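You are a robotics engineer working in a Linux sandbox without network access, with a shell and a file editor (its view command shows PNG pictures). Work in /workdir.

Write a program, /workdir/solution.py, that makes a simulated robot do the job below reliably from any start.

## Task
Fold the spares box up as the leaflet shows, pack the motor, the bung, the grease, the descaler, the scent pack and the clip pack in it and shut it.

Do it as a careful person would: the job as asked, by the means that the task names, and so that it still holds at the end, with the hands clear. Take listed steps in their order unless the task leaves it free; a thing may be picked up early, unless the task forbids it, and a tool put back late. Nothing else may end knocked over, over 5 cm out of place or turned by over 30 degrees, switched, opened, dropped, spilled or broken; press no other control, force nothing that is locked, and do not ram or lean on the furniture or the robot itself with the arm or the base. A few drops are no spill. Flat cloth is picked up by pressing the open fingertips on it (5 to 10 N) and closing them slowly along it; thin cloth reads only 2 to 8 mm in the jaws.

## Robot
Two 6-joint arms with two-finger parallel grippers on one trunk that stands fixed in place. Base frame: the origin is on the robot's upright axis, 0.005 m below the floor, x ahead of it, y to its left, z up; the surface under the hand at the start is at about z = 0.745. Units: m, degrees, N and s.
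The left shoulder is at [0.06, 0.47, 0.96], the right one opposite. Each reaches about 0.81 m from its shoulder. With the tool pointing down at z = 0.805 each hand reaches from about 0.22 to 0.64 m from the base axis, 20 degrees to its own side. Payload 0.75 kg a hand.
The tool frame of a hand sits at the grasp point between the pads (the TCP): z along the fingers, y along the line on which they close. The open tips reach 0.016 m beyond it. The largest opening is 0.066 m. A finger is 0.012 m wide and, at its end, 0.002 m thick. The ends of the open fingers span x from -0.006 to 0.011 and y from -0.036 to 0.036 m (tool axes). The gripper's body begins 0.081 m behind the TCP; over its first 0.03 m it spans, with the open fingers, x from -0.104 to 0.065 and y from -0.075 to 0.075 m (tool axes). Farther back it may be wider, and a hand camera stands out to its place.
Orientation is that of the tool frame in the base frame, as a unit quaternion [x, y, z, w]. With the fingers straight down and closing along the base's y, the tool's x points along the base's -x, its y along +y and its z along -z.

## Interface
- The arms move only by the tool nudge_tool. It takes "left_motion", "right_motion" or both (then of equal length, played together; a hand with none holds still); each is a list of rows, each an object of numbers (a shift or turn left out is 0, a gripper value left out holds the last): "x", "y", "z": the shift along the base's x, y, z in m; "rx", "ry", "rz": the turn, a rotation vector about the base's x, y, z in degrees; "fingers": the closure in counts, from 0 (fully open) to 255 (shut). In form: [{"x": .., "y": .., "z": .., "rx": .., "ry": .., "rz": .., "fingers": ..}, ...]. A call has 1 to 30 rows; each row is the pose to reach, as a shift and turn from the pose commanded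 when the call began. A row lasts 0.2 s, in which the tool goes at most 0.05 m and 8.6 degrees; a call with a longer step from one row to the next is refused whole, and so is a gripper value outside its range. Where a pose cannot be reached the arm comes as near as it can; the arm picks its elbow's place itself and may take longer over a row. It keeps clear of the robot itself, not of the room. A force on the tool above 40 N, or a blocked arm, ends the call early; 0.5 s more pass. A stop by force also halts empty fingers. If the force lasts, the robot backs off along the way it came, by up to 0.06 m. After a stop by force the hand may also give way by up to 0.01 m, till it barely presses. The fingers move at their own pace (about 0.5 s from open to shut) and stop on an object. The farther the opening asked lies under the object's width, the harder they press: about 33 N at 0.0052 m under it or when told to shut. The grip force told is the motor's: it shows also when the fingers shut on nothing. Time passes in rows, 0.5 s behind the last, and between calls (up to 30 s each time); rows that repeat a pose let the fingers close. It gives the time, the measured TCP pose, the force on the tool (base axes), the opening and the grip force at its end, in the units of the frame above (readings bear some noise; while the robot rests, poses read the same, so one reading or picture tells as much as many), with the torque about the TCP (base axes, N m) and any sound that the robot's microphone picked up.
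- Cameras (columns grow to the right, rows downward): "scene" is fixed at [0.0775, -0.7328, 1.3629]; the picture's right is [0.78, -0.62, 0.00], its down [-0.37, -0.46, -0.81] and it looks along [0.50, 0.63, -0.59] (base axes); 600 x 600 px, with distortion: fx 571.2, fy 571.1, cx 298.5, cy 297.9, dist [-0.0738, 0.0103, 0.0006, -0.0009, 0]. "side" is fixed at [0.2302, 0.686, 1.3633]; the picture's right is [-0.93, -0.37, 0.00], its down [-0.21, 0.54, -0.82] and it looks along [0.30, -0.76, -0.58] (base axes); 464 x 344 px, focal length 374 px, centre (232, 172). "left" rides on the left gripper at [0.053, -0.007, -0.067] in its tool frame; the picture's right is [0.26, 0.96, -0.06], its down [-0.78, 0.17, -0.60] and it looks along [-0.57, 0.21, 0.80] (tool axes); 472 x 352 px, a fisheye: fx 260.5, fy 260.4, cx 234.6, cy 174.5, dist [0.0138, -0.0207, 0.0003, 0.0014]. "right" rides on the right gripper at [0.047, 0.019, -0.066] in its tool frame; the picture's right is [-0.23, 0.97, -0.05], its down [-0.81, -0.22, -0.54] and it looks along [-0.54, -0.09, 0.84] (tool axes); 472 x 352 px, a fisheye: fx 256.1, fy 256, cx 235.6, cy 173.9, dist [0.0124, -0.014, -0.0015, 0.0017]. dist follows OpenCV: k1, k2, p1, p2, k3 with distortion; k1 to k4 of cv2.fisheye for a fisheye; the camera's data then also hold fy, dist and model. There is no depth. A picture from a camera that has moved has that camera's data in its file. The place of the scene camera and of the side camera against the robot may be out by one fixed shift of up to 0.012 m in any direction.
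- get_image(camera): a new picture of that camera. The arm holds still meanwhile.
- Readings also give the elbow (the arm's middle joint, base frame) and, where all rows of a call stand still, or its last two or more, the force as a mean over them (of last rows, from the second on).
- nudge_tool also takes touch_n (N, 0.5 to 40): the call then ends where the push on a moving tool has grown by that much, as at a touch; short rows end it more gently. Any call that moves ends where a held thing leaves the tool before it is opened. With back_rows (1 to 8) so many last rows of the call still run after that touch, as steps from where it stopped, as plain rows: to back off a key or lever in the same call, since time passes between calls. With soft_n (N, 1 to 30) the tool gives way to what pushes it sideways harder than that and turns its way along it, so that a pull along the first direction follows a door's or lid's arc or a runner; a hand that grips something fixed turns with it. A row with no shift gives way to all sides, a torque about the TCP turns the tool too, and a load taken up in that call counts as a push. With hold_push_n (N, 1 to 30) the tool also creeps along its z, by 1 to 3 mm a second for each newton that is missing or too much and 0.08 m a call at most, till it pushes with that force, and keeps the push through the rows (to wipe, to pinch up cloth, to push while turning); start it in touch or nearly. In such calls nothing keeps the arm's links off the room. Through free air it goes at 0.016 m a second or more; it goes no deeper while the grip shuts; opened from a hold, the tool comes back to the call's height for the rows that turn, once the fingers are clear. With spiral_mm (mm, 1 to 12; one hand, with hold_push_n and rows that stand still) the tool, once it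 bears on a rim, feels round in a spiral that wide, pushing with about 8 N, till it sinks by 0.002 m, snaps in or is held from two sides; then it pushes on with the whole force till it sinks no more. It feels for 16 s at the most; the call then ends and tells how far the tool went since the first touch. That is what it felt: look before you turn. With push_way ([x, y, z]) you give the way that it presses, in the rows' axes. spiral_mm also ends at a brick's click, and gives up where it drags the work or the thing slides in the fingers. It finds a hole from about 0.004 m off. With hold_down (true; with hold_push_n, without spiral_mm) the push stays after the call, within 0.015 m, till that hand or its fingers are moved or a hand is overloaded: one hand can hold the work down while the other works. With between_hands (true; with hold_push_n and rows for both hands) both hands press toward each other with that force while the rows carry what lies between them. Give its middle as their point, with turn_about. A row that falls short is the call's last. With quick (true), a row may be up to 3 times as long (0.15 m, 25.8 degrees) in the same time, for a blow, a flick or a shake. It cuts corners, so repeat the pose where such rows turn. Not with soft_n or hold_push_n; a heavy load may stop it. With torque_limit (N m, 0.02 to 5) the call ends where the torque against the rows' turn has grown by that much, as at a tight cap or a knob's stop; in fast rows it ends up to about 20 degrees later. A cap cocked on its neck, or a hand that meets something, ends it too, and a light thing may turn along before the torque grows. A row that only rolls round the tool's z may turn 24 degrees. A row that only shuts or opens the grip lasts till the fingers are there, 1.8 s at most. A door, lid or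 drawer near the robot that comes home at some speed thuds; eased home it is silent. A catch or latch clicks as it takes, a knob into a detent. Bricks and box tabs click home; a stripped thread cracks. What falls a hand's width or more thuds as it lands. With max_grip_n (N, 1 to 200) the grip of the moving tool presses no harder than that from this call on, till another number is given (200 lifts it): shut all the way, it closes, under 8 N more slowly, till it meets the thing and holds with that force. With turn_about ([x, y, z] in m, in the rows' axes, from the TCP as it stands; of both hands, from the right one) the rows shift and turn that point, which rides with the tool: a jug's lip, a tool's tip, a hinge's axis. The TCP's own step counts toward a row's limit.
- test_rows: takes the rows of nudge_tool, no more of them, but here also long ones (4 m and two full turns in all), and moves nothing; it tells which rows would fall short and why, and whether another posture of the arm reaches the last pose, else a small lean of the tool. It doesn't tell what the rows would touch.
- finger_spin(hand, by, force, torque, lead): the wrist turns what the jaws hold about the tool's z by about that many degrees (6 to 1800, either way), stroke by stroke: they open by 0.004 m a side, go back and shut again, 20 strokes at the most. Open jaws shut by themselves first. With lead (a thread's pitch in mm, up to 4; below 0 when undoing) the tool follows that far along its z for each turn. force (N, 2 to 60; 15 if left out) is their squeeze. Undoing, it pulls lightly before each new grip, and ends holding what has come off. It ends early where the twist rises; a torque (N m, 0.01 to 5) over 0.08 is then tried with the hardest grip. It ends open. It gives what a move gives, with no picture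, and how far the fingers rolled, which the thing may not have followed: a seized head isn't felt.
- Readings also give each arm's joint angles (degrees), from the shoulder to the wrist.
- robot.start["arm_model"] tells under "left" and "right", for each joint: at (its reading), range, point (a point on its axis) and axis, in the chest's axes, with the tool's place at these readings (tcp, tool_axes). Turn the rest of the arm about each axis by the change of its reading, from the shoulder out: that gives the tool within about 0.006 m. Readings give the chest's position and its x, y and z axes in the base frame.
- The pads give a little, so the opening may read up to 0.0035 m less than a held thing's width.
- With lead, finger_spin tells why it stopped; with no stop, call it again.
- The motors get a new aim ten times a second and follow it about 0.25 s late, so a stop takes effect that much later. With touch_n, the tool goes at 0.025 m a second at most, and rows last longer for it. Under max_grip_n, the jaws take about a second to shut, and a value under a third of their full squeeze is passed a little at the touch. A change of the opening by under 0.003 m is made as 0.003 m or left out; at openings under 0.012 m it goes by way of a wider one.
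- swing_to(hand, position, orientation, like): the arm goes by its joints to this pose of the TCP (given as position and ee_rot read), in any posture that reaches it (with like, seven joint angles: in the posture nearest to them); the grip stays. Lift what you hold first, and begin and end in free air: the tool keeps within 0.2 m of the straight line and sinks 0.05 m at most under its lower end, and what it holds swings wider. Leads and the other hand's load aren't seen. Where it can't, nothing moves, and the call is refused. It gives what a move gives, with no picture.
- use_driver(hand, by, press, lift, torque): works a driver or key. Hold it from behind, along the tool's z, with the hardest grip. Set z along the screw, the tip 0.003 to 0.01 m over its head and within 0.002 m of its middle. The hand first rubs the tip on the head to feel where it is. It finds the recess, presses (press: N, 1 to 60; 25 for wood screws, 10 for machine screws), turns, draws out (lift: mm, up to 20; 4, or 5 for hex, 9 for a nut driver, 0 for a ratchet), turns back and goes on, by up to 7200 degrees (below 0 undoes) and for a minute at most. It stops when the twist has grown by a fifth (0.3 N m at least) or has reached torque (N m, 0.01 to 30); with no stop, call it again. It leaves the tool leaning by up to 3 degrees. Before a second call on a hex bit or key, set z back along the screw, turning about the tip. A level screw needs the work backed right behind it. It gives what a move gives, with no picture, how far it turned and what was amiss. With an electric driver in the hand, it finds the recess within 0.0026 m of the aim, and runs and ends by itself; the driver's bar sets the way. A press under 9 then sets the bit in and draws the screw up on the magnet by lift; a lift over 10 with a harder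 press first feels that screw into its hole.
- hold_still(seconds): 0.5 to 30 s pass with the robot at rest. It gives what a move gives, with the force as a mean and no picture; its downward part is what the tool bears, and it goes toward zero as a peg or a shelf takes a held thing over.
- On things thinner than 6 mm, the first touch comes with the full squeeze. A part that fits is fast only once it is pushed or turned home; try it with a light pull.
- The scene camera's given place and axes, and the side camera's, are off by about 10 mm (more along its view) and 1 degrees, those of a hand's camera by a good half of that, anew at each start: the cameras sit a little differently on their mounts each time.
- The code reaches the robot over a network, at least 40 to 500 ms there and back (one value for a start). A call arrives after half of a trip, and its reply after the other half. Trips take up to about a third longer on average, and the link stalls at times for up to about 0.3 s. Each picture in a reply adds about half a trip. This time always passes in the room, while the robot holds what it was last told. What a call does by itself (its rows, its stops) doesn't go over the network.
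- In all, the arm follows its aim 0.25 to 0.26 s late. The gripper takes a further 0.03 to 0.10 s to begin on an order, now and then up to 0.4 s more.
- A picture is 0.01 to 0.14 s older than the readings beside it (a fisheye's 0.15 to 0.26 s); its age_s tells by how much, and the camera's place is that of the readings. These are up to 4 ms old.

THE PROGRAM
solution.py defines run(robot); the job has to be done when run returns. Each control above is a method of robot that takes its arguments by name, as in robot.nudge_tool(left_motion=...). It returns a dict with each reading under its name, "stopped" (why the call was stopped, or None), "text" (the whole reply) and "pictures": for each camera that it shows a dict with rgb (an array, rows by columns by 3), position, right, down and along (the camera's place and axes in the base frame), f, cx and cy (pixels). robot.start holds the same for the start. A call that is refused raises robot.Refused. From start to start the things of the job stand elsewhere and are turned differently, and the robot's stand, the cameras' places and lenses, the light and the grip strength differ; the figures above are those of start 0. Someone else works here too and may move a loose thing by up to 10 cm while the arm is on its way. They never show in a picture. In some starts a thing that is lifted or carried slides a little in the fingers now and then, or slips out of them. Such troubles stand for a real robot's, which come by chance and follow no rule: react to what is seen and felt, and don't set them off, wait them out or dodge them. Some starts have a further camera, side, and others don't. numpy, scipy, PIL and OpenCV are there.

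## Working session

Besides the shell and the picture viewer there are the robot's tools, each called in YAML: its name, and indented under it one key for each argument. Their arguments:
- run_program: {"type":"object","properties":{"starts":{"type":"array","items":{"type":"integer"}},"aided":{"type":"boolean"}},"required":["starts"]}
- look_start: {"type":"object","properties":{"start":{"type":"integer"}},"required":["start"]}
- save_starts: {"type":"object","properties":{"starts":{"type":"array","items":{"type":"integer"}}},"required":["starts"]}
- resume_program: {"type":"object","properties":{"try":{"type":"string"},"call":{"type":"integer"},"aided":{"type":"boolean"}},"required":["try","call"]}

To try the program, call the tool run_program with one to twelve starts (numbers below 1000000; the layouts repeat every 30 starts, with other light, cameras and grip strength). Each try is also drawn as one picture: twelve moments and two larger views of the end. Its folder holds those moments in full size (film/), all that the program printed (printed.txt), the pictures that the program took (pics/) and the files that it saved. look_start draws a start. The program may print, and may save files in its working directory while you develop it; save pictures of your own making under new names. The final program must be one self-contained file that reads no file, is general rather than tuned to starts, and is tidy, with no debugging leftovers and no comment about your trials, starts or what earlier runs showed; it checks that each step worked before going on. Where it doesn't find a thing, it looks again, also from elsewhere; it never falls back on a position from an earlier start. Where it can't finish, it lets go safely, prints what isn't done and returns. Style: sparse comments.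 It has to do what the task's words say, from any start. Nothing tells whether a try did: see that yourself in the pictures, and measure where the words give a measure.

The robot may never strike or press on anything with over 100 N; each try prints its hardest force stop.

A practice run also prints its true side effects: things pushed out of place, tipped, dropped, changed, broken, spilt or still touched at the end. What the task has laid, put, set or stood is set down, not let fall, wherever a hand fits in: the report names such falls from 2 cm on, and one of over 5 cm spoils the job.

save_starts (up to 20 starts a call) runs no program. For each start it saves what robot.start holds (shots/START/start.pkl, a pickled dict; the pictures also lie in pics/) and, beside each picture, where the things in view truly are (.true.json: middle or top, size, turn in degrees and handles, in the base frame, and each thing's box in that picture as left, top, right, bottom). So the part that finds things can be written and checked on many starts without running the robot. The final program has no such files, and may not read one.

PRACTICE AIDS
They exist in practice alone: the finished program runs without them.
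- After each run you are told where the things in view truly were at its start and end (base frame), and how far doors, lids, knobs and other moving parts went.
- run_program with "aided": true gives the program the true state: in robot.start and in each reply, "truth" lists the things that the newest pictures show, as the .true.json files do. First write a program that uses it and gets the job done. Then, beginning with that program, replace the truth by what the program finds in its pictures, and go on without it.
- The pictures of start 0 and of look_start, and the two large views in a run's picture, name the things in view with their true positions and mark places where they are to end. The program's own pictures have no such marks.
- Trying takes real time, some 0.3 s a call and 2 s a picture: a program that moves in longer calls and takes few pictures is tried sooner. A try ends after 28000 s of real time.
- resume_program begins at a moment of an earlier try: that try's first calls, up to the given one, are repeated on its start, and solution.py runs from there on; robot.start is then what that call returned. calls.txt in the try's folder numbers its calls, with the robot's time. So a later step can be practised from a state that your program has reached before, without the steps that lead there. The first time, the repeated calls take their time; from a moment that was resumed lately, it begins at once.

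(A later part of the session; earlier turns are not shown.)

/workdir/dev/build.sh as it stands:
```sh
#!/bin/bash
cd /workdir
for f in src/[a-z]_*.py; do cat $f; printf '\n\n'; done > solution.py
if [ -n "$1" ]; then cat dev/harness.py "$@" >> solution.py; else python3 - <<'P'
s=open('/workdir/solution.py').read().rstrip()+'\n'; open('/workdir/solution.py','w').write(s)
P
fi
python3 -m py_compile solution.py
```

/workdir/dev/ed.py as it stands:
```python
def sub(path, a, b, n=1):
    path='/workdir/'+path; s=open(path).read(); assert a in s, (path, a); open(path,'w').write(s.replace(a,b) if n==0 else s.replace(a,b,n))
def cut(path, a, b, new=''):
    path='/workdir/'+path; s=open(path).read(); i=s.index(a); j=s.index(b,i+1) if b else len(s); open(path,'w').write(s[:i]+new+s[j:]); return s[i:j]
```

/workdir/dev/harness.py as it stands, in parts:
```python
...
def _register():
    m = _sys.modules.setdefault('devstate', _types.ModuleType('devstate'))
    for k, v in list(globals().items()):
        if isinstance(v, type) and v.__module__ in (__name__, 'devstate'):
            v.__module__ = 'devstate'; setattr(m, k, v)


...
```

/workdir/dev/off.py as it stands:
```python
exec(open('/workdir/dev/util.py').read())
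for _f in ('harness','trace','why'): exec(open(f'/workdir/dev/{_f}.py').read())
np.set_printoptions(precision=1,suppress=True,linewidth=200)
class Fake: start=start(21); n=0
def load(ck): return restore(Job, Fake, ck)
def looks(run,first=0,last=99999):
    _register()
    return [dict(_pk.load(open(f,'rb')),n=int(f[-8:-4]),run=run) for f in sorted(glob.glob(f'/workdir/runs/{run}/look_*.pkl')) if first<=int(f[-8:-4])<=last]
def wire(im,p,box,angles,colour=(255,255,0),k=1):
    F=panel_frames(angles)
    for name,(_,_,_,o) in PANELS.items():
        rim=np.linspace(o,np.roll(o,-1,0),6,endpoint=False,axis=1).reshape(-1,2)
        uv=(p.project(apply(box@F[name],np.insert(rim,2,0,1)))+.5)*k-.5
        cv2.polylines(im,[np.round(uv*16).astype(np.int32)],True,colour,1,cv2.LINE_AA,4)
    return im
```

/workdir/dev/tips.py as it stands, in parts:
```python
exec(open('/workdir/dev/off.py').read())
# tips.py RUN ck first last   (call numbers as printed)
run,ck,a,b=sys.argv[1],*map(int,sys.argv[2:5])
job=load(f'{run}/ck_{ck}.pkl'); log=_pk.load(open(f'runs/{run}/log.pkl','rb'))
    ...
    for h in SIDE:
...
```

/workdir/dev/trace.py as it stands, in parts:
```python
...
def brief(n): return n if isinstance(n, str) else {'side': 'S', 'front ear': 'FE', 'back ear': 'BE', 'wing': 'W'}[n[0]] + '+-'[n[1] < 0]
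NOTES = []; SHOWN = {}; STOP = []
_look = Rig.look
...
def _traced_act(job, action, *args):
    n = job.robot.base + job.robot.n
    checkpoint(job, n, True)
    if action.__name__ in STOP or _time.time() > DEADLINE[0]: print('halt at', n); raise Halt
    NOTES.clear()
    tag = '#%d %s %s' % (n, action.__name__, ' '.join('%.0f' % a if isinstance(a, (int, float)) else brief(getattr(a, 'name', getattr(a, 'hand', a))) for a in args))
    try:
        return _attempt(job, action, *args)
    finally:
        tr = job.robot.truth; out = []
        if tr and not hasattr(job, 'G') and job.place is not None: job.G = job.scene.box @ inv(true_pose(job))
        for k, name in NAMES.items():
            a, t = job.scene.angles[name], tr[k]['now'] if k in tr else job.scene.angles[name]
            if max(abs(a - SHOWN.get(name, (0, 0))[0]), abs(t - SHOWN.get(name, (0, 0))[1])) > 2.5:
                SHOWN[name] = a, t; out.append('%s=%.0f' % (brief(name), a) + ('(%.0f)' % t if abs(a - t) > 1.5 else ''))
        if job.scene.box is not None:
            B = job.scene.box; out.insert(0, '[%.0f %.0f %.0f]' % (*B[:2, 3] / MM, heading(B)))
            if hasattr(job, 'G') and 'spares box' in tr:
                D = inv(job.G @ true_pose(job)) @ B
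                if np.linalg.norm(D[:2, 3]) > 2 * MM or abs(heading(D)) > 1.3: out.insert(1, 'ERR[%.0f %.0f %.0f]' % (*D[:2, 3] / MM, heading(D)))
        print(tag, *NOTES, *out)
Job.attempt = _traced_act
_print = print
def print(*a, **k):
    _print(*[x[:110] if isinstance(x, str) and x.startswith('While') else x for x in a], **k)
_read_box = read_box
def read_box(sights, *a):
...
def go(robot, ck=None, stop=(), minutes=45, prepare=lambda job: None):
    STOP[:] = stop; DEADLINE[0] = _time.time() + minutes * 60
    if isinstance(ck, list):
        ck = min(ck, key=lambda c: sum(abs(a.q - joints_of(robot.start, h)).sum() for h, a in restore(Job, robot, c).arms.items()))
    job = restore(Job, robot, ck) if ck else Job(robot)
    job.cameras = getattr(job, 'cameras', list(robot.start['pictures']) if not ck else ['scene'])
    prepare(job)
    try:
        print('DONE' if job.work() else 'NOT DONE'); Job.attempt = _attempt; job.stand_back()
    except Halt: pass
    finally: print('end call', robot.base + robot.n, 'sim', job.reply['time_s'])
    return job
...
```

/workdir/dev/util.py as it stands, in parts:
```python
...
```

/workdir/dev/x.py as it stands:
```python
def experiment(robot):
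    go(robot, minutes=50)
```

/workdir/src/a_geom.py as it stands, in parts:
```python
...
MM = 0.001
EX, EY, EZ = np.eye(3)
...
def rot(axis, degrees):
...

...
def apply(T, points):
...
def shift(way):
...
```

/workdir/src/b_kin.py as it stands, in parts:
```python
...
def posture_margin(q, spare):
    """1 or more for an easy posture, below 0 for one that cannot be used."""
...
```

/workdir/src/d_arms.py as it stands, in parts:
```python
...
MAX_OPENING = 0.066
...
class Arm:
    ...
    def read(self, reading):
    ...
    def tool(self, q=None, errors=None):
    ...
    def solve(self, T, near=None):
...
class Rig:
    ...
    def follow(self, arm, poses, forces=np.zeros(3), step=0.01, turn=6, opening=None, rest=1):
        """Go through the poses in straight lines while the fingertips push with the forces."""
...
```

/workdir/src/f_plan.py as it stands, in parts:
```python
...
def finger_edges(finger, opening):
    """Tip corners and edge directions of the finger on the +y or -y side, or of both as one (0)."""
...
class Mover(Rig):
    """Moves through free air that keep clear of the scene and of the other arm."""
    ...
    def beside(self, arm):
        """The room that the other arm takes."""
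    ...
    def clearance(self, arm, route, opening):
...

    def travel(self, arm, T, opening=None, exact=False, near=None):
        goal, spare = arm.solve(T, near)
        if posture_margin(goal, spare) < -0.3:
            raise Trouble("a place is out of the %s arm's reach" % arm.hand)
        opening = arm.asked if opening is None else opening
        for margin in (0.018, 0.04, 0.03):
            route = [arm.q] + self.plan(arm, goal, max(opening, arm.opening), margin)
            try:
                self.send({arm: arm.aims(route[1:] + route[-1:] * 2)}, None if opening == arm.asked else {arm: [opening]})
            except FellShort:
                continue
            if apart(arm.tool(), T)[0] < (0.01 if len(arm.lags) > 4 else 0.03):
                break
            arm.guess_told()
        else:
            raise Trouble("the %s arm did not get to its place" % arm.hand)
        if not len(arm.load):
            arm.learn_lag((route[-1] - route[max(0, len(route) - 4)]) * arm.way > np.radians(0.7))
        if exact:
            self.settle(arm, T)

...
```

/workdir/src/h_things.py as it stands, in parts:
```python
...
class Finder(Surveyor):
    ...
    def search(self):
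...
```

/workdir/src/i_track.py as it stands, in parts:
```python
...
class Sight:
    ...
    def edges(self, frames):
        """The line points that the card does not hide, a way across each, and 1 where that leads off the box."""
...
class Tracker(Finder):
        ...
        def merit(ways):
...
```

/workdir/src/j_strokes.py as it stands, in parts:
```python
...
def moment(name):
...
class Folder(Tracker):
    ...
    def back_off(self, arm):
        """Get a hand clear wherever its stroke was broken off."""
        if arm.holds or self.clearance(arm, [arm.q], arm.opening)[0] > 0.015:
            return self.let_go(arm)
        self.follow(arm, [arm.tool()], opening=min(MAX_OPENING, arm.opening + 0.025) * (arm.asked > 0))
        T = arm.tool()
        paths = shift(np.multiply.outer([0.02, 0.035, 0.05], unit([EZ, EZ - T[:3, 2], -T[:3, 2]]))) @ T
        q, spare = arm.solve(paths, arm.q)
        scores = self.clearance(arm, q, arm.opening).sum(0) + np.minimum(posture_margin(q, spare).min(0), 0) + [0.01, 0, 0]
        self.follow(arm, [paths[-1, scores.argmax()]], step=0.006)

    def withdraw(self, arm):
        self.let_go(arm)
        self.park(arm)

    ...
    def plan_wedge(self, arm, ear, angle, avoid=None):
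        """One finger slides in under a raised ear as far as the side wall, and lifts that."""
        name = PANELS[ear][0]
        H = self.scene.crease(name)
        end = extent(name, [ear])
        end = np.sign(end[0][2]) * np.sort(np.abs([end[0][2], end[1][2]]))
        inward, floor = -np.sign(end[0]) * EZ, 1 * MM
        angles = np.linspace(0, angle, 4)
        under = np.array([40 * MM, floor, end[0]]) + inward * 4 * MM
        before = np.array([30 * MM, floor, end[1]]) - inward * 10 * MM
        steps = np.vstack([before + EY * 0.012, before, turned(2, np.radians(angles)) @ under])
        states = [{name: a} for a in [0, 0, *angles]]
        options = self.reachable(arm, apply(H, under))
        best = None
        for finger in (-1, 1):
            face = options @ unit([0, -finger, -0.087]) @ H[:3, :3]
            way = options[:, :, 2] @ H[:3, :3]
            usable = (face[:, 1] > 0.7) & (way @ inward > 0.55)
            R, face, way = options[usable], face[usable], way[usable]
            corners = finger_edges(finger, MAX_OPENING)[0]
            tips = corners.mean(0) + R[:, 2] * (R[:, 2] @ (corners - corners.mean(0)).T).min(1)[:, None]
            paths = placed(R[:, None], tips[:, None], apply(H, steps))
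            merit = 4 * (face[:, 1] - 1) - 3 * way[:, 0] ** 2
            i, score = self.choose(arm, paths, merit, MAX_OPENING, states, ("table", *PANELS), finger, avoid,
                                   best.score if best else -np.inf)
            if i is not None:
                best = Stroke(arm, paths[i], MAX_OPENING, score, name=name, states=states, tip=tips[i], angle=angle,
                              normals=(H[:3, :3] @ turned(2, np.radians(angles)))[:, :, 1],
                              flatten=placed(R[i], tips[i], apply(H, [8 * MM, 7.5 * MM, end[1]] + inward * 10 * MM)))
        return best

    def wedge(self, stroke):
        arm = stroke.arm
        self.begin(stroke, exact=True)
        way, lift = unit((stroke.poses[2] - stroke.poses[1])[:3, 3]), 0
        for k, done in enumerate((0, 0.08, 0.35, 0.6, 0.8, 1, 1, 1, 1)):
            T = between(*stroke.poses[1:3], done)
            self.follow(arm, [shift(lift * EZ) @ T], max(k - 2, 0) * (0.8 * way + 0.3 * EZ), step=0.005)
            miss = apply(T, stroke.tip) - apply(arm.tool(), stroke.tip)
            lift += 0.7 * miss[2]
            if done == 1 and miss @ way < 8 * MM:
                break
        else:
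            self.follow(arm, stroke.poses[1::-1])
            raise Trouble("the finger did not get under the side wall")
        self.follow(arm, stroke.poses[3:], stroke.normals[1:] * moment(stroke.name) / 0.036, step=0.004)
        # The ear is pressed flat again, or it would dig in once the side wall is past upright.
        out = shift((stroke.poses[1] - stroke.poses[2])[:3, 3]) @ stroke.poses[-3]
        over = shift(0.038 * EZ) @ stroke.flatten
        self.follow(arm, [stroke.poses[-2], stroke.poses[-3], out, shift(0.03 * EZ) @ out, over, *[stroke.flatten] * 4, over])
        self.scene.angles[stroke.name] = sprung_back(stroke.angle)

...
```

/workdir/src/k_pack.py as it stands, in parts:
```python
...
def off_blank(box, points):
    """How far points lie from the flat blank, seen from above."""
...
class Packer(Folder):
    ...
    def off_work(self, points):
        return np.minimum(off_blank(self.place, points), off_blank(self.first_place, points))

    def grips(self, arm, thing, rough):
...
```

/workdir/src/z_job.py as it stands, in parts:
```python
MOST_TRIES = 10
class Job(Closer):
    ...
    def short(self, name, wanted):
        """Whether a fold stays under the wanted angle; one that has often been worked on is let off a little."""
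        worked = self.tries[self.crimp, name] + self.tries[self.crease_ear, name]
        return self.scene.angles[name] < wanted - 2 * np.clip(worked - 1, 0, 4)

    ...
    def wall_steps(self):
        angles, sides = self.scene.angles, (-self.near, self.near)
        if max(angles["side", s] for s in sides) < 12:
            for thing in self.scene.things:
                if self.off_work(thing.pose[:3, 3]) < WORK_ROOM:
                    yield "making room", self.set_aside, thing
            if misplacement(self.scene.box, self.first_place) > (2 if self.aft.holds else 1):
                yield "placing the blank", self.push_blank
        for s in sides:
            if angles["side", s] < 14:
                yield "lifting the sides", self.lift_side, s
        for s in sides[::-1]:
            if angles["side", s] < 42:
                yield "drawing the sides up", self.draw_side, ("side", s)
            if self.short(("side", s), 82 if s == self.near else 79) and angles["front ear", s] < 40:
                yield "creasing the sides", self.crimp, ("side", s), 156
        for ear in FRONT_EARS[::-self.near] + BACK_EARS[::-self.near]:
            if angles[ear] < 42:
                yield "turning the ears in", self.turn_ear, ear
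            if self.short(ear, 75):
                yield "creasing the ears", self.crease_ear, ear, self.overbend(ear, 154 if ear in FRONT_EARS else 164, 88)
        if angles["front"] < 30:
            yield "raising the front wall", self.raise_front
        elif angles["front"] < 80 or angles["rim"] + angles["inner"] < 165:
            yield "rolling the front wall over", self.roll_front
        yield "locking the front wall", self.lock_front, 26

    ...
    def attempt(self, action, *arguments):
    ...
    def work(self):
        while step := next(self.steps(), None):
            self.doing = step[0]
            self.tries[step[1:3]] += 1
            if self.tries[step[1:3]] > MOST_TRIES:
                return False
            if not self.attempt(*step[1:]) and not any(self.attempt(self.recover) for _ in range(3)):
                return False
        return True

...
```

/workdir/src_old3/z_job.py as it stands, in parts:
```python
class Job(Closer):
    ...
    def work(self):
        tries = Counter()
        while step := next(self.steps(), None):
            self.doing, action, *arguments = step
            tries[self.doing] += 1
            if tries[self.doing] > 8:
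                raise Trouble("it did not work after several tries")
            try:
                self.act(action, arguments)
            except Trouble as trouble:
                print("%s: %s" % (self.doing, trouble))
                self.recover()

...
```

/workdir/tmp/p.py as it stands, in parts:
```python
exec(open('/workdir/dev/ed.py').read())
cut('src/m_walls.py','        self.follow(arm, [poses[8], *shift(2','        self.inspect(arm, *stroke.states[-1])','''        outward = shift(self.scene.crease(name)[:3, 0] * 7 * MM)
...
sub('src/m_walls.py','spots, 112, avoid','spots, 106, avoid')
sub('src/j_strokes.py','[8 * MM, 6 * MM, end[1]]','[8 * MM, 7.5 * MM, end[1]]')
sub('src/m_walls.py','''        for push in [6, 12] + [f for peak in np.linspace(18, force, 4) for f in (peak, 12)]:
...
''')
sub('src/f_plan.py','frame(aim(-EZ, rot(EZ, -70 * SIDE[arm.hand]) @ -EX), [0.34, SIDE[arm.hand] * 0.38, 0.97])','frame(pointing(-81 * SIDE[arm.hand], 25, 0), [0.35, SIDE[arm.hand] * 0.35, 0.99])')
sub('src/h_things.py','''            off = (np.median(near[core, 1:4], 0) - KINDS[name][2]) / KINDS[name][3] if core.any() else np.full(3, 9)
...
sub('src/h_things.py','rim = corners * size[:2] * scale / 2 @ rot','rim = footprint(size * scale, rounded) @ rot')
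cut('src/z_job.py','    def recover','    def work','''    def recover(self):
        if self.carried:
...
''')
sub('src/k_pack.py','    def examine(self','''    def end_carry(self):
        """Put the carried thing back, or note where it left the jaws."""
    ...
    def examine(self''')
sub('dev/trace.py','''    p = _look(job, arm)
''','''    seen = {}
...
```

View /workdir/tmp/a.png

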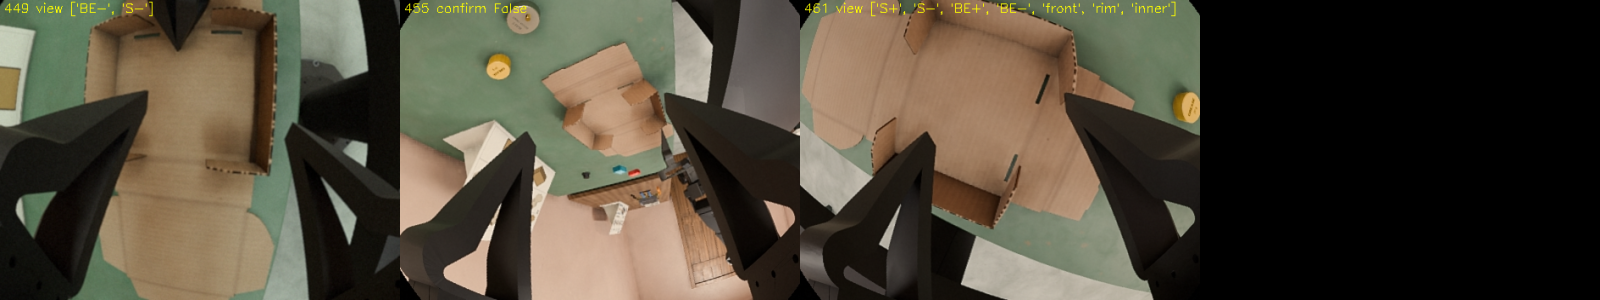

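```bash
cd /workdir && python3 - <<'E'
exec(open('/workdir/dev/ed.py').read())
Z='src/z_job.py'
sub(Z,'self.tries[self.crimp, name] + self.tries[self.crease_ear, name]','self.tries["crimp", name] + self.tries["crease_ear", name]')
sub(Z,'''            self.doing = step[0]
            self.tries[step[1:3]] += 1
            if self.tries[step[1:3]] > MOST_TRIES:
                return False
            if not self.attempt(*step[1:]) and''','''            self.doing, action, *arguments = step
            task = action.__name__, *arguments[:1]
            self.tries[task] += 1
            if self.tries[task] > MOST_TRIES:
                return False
            if not self.attempt(action, *arguments) and''')
E
python3 - <<'E'
exec(open('/workdir/dev/off.py').read())
_register()
class Dummy:
    def __init__(s,*a,**k): pass
    def __setstate__(s,st): pass
class U(_pk.Unpickler):
    def find_class(s,m,n):
        if n in('Logged',) or m=='__main__': return Dummy
        return super().find_class(m,n)
for f in glob.glob('runs/066_*/ck_*.pkl'):
    st,n=U(open(f,'rb')).load()
    st['tries']=Counter({(k[0].__name__,*k[1:]):v for k,v in st['tries'].items()})
    _pk.dump((st,n),open(f,'wb'))
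E
python3 dev/tips.py 066_start11 178 179 191; echo; python3 dev/tips.py 066_start11 199 200 214; echo;  python3 dev/tips.py 066_start2 131 132 146; echo; python3 dev/tips.py 066_start11 449 449 456
```

```text
179 t431 r 22 [ 140.3 -119.5   71.7] [ 122.4 -146.8   14.6] z [ 48  72 -50] o65.8 g0.0 [-5 -2  4] 
180 t432 r 4 [ 140.6 -120.4   59.9] [ 122.2 -147.4    2.8] z [ 48  72 -50] o65.8 g0.0 [-5 -3  4] 
181 t434 r 3 [ 142.4 -114.6   60. ] [ 123.6 -141.4    2.9] z [ 49  72 -50] o65.8 g0.0 [-5 -4  5] 
182 t436 r 6 [145.8 -95.4  60. ] [ 126.8 -122.1    2.7] z [ 49  72 -50] o66.0 g0.5 [-5 -5  4] 
183 t438 r 5 [146.  -72.4  62.1] [127.6 -99.2   4.6] z [ 48  72 -49] o66.0 g0.0 [-6 -5  3] 
184 t439 r 4 [148.5 -59.5  58.8] [129.9 -86.3   1.4] z [ 48  72 -49] o66.0 g0.3 [-7 -7  2] 
185 t441 r 4 [153.6 -52.5  56.4] [134.6 -79.8  -0.6] z [ 48  72 -50] o66.0 g0.3 [-10 -14   5] 
186 t444 r 14 [124.4 -36.1  95.3] [106.6 -63.2  37.8] z [ 47  73 -49] o66.0 g0.0 [ 8  3 -5] 
187 t451 r 30 [118.3 -99.1  95.7] [  99.7 -126.2   38.7] z [ 49  72 -50] o65.8 g0.0 [ 5  2 -6] 
188 t452 r 2 [117.8 -99.2 104.9] [  99.2 -126.3   47.9] z [ 48  72 -50] o65.8 g0.0 [ 5  3 -6] 
189 t457 r 20 [112.7 -47.7 140.4] [ 109.4 -110.4  120.6] z [ 20  29 -94] o65.8 g0.1 [-8 -7  0] 

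200 t488 r 28 [ 141.5 -120.6   70.6] [ 122.8 -148.    13.5] z [ 48  72 -50] o66.0 g0.1 [-5 -2  4] 
201 t490 r 2 [ 141.6 -121.1   71.4] [ 123.2 -148.1   14.1] z [ 49  72 -49] o66.0 g0.1 [ 6  2 -5] 
202 t491 r 2 [ 140.1 -119.5   72.6] [ 121.5 -146.6   15.4] z [ 48  72 -50] o66.0 g0.1 [ 6  2 -7] 
203 t492 r 2 [ 139.8 -119.    70.5] [ 121.3 -146.4   13.4] z [ 48  72 -50] o66.0 g0.0 [-4 -4  4] 
204 t494 r 4 [ 140.2 -119.5   60.5] [ 122.1 -146.7    3.1] z [ 49  72 -50] o66.0 g0.1 [-4 -1  4] 
205 t495 r 3 [ 142.3 -114.4   61.2] [ 123.2 -141.1    3.9] z [ 49  72 -50] o66.0 g0.0 [-5 -3  4] 
206 t497 r 6 [146.3 -94.1  59.8] [ 128.  -121.4    2.5] z [ 49  72 -50] o66.0 g0.0 [-5 -3  4] 
207 t499 r 5 [145.  -72.4  61.8] [126.5 -99.1   4.3] z [ 48  72 -49] o66.0 g0.0 [-6 -4  4] 
208 t500 r 4 [146.9 -55.9  60.4] [128.6 -82.5   2.9] z [ 48  73 -49] o66.0 g0.4 [-7 -5  4] 
209 t502 r 4 [152.2 -48.1  57.5] [133.6 -75.2   0.2] z [ 48  72 -50] o66.0 g0.2 [ -8 -11   4] 
210 t506 r 13 [135.9 -52.7  85.3] [116.9 -80.3  28.4] z [ 49  71 -51] o66.0 g0.7 [ 11   2 -11] 
211 t512 r 30 [118.3 -98.8 106.5] [  99.7 -126.    49.3] z [ 49  72 -50] o66.0 g0.0 [ 5  3 -7] 
212 t518 r 23 [111.4 -49.  143. ] [ 108.  -111.9  123.2] z [ 19  29 -94] o66.0 g0.1 [-8 -6  0] 

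132 t296 r 30 [ 131.3 -116.    70.4] [ 123.3 -147.6   13.6] z [ 22  84 -50] o65.5 g0.0 [-8 -3  4] 
133 t296 r 1 [ 131.5 -115.8   70.4] [ 123.8 -147.5   13.6] z [ 22  84 -50] o65.5 g0.0 [-8 -2  4] 
134 t298 r 2 [ 130.1 -115.2   71. ] [ 121.8 -147.2   14.4] z [ 21  84 -50] o65.5 g0.0 [ 8  1 -5] 
135 t299 r 4 [ 129.8 -115.    58.9] [ 121.8 -146.7    2.1] z [ 21  84 -50] o65.5 g0.1 [-7 -3  4] 
136 t300 r 3 [ 131.9 -109.5   59.1] [ 123.7 -141.4    2.4] z [ 21  84 -50] o65.5 g0.0 [-5 -2  4] 
137 t302 r 6 [133.6 -89.7  60.2] [ 125.6 -121.5    3.5] z [ 22  84 -50] o65.5 g0.1 [-8 -3  3] 
138 t304 r 5 [133.4 -67.5  60.9] [125.8 -99.3   4.2] z [ 21  84 -50] o65.5 g0.1 [-8 -4  3] 
139 t305 r 4 [135.3 -52.7  59.2] [127.5 -84.9   2.3] z [ 21  84 -50] o65.9 g0.4 [-9 -6  3] 
140 t307 r 4 [140.8 -45.1  59.4] [132.9 -77.4   2.5] z [ 21  84 -50] o65.9 g0.7 [-11 -10   4] 
141 t310 r 13 [124.4 -49.2  84.1] [116.  -81.6  27.3] z [ 22  83 -51] o65.9 g1.3 [ 15   2 -11] 
142 t317 r 30 [108.  -94.8 104.4] [  99.9 -126.4   47.6] z [ 22  84 -50] o65.5 g0.0 [ 8  3 -6] 
143 t318 r 1 [107.7 -94.8 104.2] [  99.7 -126.6   47.4] z [ 21  84 -50] o65.5 g0.0 [ 8  2 -5] 
144 t321 r 12 [ 105.5 -102.9  122.7] [ 154.6 -119.3   82.5] z [-12  86 -50] o65.5 g0.0 [-12  -3   2] 

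450 t1188 r 4 [  7.1 -50.4   6.7] [  7.1 -50.4   6.7] z [ 19  73 -66] o0.0 g25.2 [1 0 2] 
451 t1190 r 2 [  6.5 -50.   20.4] [  6.5 -50.   20.4] z [ 19  73 -65] o0.0 g25.7 [ 4  4 -7] 
452 t1196 r 30 [ -26.9 -365.6  301. ] [ -92.3 -358.8  300.8] z [  5  42 -91] o65.8 g0.0 [0 2 3] 
453 t1198 r 6 [  18.4 -356.7  242.9] [ -47.1 -350.4  242.8] z [  4  42 -91] o65.8 g0.0 [1 0 3] 
454 t1201 l 9 [-77.5  29.   73.4] [-116.7   29.1   66.4] z [ 17 -26 -95] o39.8 g0.0 [-3  7  2] 
456 t1209 l 30 [-41.5 234.1 203.8] [-12.9 291.3 188.3] z [  8 -30 -95] o65.8 g0.1 [ 6 -3  0] 
```

```bash
cd /workdir && cat dev/why.py; cat > tmp/w.py <<'E'
exec(open('/workdir/dev/off.py').read())
for ck in ('066_start11/ck_178.pkl','066_start2/ck_131.pkl'):
    job=load(ck); arm=job.fore; ch=Mover.choose
    def spy(self,arm,paths,merit,opening,states=None,touched=(),finger=0,avoid=None,floor=-np.inf):
        out=[]
        for i in np.argsort(-merit)[:60]:
            q,sp=arm.solve(paths[i],arm.solve(paths[i,3])[0]); m=posture_margin(q,sp).min()
            s=ch(self,arm,paths[i:i+1],merit[i:i+1],opening,states,touched,finger,avoid)[1]
            R=job.scene.box[:3,:3].T@paths[i,0,:3,:3]
            out.append((s,'f%d z%s x%s merit %.2f margin %.2f score %.2f q%s'%(finger,(R[:,2]*100).round(),(R[:,0]*100).round(),merit[i],m,s,np.degrees(q[1,3:]).round())))
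        for o in sorted(out)[::-1][:7]: print(o[1])
        return ch(self,arm,paths,merit,opening,states,touched,finger,avoid,floor)
    Mover.choose=spy; job.plan_wedge(arm,('front ear',1),55,job.beside(arm)); Mover.choose=ch; print()
E
python3 tmp/w.py
```

```text
_choose=Mover.choose
def explain(self, arm, paths, merit, opening, states=None, touched=(), finger=0, avoid=None, floor=-np.inf):
    r=_choose(self, arm, paths, merit, opening, states, touched, finger, avoid, floor)
    if not len(paths): print('  why: no paths'); return r
    q, spare = arm.solve(paths, arm.solve(paths[:, paths.shape[1] // 2])[0][:, None]); pm=posture_margin(q, spare)
    i=r[0] if r[0] is not None else np.argmax(np.minimum(pm.min(1),0.5)*10+merit)
    print('  why',r,'merit %.1f'%merit[i],'posture',pm[i],np.degrees(q[i,pm[i].argmin()]).round())
    names=['table','stand',*self.scene.blocks,*PANELS,*self.scene.things]
    for k in range(paths.shape[1]):
        b=arm_balls(arm,q[i,k],np.broadcast_to(opening,paths.shape[1])[k])
        g=np.array([self.scene.gaps(*b,states and states[k],touched,finger,[m for m in names if m!=n]) for n in names]+([(ball_gaps(*b,*avoid)-12*MM)*COMFORT/(25*MM)] if avoid else []))/COMFORT
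        a,c=np.unravel_index(g.argmin(),g.shape)
        if g.min()<0.7: print('     step',k,getattr((names+['other arm'])[a],'name',(names+['other arm'])[a]),'ball',c,round(g.min(),2))
    return r
def why(on=True): Mover.choose=explain if on else _choose
f-1 z[ 21.  74. -64.] x[-96.  27.  -0.] merit -0.85 margin 0.84 score -1.35 q[ 82.  37. -28.]
f-1 z[  4.  76. -64.] x[-97. -11. -20.] merit -0.83 margin 0.66 score -1.40 q[ 71.  47. -41.]
f-1 z[  4.  76. -64.] x[-100.    6.   -0.] merit -0.73 margin 0.56 score -1.50 q[ 70.  48. -25.]
f-1 z[  4.  76. -64.] x[-95.  22.  20.] merit -0.83 margin 0.47 score -1.86 q[69. 48. -8.]
f-1 z[-12.  76. -64.] x[-93. -32. -20.] merit -0.87 margin 0.30 score -2.15 q[ 62.  58. -40.]
f-1 z[ 33.  80. -50.] x[-84.  49.  22.] merit -0.83 margin 0.85 score -2.47 q[108.  41. -34.]
f-1 z[-12.  76. -64.] x[-99. -16.  -0.] merit -0.77 margin 0.17 score -2.51 q[ 61.  59. -24.]
f1 z[ 33.  80. -50.] x[ 84. -49. -22.] merit -0.83 margin 0.89 score -1.19 q[-71. -42. -35.]
f1 z[ 21.  74. -64.] x[ 97. -10.  20.] merit -0.96 margin 0.95 score -1.21 q[ 86.  36. 134.]
f1 z[  4.  76. -64.] x[97. 11. 20.] merit -0.83 margin 0.71 score -1.49 q[ 72.  46. 137.]
f1 z[-12.  76. -64.] x[93. 32. 20.] merit -0.87 margin 0.38 score -2.10 q[ 62.  58. 138.]
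f1 z[-12.  76. -64.] x[99. 16.  0.] merit -0.77 margin 0.24 score -2.28 q[ 61.  59. 155.]
f1 z[  4.  76. -64.] x[100.  -6.   0.] merit -0.73 margin 0.23 score -2.30 q[ 71.  47. 154.]
f1 z[ 21.  74. -64.] x[ 96. -27.   0.] merit -0.85 margin 0.26 score -2.34 q[ 84.  36. 151.]

f-1 z[ 21.  84. -50.] x[-97.  25.  -0.] merit -0.51 margin 0.64 score -1.01 q[ 88.  47. -38.]
f-1 z[ 21.  84. -50.] x[-97.  11. -22.] merit -0.63 margin 0.73 score -1.02 q[ 90.  46. -55.]
f-1 z[ 37.  78. -50.] x[-90.  43.  -0.] merit -0.79 margin 0.89 score -1.17 q[103.  38. -46.]
f-1 z[ 24.  73. -64.] x[-95.  32.  -0.] merit -0.90 margin 0.78 score -1.17 q[ 76.  37. -23.]
f-1 z[ 24.  73. -64.] x[-97.  15. -20.] merit -1.01 margin 0.86 score -1.23 q[ 78.  36. -39.]
f-1 z[ 21.  84. -50.] x[-90.  36.  22.] merit -0.63 margin 0.56 score -1.24 q[ 87.  47. -22.]
f-1 z[ 37.  78. -50.] x[-93.  30. -22.] merit -0.91 margin 0.95 score -1.26 q[105.  38. -62.]
f1 z[ 21.  84. -50.] x[ 97. -25.   0.] merit -0.51 margin 0.69 score -0.95 q[ 89.  46. 140.]
f1 z[ 21.  84. -50.] x[ 97. -11.  22.] merit -0.63 margin 0.77 score -0.99 q[ 91.  46. 124.]
f1 z[ 37.  78. -50.] x[ 90. -43.   0.] merit -0.79 margin 0.93 score -1.17 q[105.  38. 133.]
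f1 z[ 24.  73. -64.] x[ 97. -15.  20.] merit -1.01 margin 0.91 score -1.21 q[ 79.  36. 139.]
f1 z[  8.  76. -64.] x[98.  6. 20.] merit -0.85 margin 0.63 score -1.26 q[ 68.  48. 140.]
f1 z[  5.  86. -50.] x[97.  8. 22.] merit -0.50 margin 0.46 score -1.27 q[ 78.  56. 129.]
f1 z[ 21.  84. -50.] x[90.  3. 43.] merit -0.97 margin 0.82 score -1.30 q[ 92.  46. 106.]
```

```bash
cd /workdir && python3 - <<'E'
exec(open('/workdir/dev/ed.py').read())
J='src/j_strokes.py'; F='src/f_plan.py'
b=cut(J,'        T = arm.tool()\n        paths = shift(np.multiply.outer','\n    def withdraw','        self.draw_back(arm)\n')
sub(F,'    def travel(self','''    def draw_back(self, arm):
        """Leave a cramped place upward or backward, whichever is freer."""
'''+b+'\n    def travel(self')
sub(F,'''        for margin in (0.018, 0.04, 0.03):
''','''        if self.clearance(arm, [arm.q], max(opening, arm.opening))[0] < 2 * MM:
            self.draw_back(arm)
        for margin in (0.018, 0.04, 0.03):
''')
sub(F,'self.follow(arm, [paths[-1, scores.argmax()]], step=0.006)','self.follow(arm, [paths[-1, scores.argmax()]], rest=0)')
sub(J,'+ inward * 4 * MM','+ inward * 6 * MM')
sub(J,'''            corners = finger_edges(finger, MAX_OPENING)[0]
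            tips = corners.mean(0) + R''','''            corners, edges = finger_edges(finger, MAX_OPENING)
            tips = corners.mean(0) + R''')
sub(J,'''            merit = 4 * (face[:, 1] - 1) - 3 * way[:, 0] ** 2
''','''            edges = edges[::2] @ R.transpose(0, 2, 1) @ H[:3, :3] @ rot(EZ, 25)
            steep = (edges[..., 1] / abs(edges[..., 2])).max(1)
            merit = 4 * (face[:, 1] - 1) - 3 * way[:, 0] ** 2 - 2 * np.maximum(0, steep - 0.9)
''')
sub(J,'if done == 1 and miss @ way < 8 * MM:','if done == 1 and miss @ way < (2 * k - 5) * MM:')
sub(J,'stroke.normals[1:] * moment(stroke.name) / 0.036, step=0.004)','stroke.normals[1:] * moment(stroke.name) / 0.036 + 1.5 * way, step=0.004)')
K='src/k_pack.py'
sub(K,'''        return np.minimum(off_blank(self.place, points), off_blank(self.first_place, points))
''','''        """How far points lie from the blank's working places and from the hand's way in under the front ears."""
        ways = apply(self.first_place, [(-0.115, -0.225, 0), (0.115, -0.225, 0)])
        return np.min([off_blank(self.place, points), off_blank(self.first_place, points),
                       *(np.linalg.norm(points - way, axis=-1) for way in ways)], 0)
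''')
Z='src/z_job.py'
sub(Z,'''            if angles["side", s] < 14:
''','''            if angles["side", s] < 14 or angles["side", s] < 42 and angles["front ear", s] > 30:
''')
sub(Z,'and angles["front ear", s] < 40:','and ("front ear", s) not in self.bends:')
E
python3 tmp/w.py | awk 'NR%7==1'; sed -n '/def wall_steps/,/def steps/p' src/z_job.py
```

```text
f-1 z[ 21.  74. -64.] x[-97.  10. -20.] merit -0.97 margin 0.90 score -1.26 q[ 84.  36. -45.]
f1 z[ 21.  74. -64.] x[ 97. -10.  20.] merit -0.97 margin 0.94 score -1.22 q[ 86.  36. 134.]

f-1 z[  8.  76. -64.] x[-98.  -6. -20.] merit -0.85 margin 0.56 score -1.38 q[ 68.  48. -38.]
f1 z[ 24.  73. -64.] x[ 97. -15.  20.] merit -1.13 margin 0.90 score -1.35 q[ 79.  36. 139.]
    def wall_steps(self):
        angles, sides = self.scene.angles, (-self.near, self.near)
        if max(angles["side", s] for s in sides) < 12:
            for thing in self.scene.things:
                if self.off_work(thing.pose[:3, 3]) < WORK_ROOM:
                    yield "making room", self.set_aside, thing
            if misplacement(self.scene.box, self.first_place) > (2 if self.aft.holds else 1):
                yield "placing the blank", self.push_blank
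        for s in sides:
            if angles["side", s] < 14 or angles["side", s] < 42 and angles["front ear", s] > 30:
                yield "lifting the sides", self.lift_side, s
        for s in sides[::-1]:
            if angles["side", s] < 42:
                yield "drawing the sides up", self.draw_side, ("side", s)
            if self.short(("side", s), 82 if s == self.near else 79) and ("front ear", s) not in self.bends:
                yield "creasing the sides", self.crimp, ("side", s), 156
        for ear in FRONT_EARS[::-self.near] + BACK_EARS[::-self.near]:
            if angles[ear] < 42:
                yield "turning the ears in", self.turn_ear, ear
            if self.short(ear, 75):
                yield "creasing the ears", self.crease_ear, ear, self.overbend(ear, 154 if ear in FRONT_EARS else 164, 88)
        if angles["front"] < 30:
            yield "raising the front wall", self.raise_front
        elif angles["front"] < 80 or angles["rim"] + angles["inner"] < 165:
            yield "rolling the front wall over", self.roll_front
        yield "locking the front wall", self.lock_front, 26

    def steps(self):
```

```bash
cd /workdir && python3 - <<'E'
exec(open('/workdir/dev/ed.py').read())
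sub('dev/trace.py',"        print(tag, *NOTES, *out)\n","        _print(tag, *NOTES, *out, file=open('trace.txt', 'a'))\n        if LOUD: print(tag, *NOTES, *out)\n")
sub('dev/trace.py',"NOTES = [];","LOUD = []; NOTES = [];")
sub('dev/trace.py',"def print(*a, **k):\n","def print(*a, **k):\n    if a and str(a[0]).startswith('While'): NOTES.append('!! ' + a[0].split(': ', 1)[1][:75] + ' !!')\n")
sub('dev/trace.py',"    STOP[:] = stop;","    LOUD[:] = [1] * bool(ck); STOP[:] = stop;")
E
cat > dev/sm.py <<'E'
import sys,glob,re,collections
USUAL=dict(start=1,lift_side=4,draw_side=2,crimp=6,turn_ear=4,crease_ear=4,raise_front=1,roll_front=1,lock_front=1,raise_back=1,pack=6,turn_panel=3,lift_lid=1,shut_lid=1)
for d in sorted(glob.glob('/workdir/runs/%s*/trace.txt'%sys.argv[1])):
    L=open(d).read().splitlines(); c=collections.Counter(l.split()[1] for l in L)
    print('==',d.split('/')[-2],*['%s:%d'%kv for kv in c.items() if USUAL.get(kv[0])!=kv[1]])
    last=None
    for l in L:
        m=re.search(r' \[(-?\d+) (-?\d+) (-?\d+)\]',l); p=[int(x) for x in m.groups()] if m else last
        jump=last and max(abs(p[0]-last[0]),abs(p[1]-last[1]),3*abs((p[2]-last[2]+180)%360-180))>12 and not re.search('push_|drag_',l); last=p
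        e=re.search(r'ERR\[(.*?)\]',l); err=e and max(abs(int(x)) for x in e[1].split())>3
        low=[x for x in re.findall(r' f(0\.\d+)',l) if float(x)<.78] or [x for x in re.findall(r' [LR](-[\d.]+)',l) if float(x)<-2.7 and 'roll' not in l]
        if '!!' in l or jump or err or low: print('  ',l[:170])
E
export OMP_NUM_THREADS=1 OPENBLAS_NUM_THREADS=1; (python3 dev/dry.py 11 1 > tmp/d1.txt 2>&1 &  python3 dev/dry.py 25 23 > tmp/d2.txt 2>&1; wait); cat tmp/d1.txt tmp/d2.txt; dev/build.sh dev/trace.py dev/x.py
```

```text
== 11 x400/400 miss 8: | 15 s cpu, 1253 s sim
== 1 x400/400 miss 9: | 17 s cpu, 1313 s sim
== 25 x400/400 miss 13: packscentpack L-2.0; | 16 s cpu, 1301 s sim
== 23 x400/400 miss 6: packscentpack L-1.8; | 16 s cpu, 1296 s sim
```

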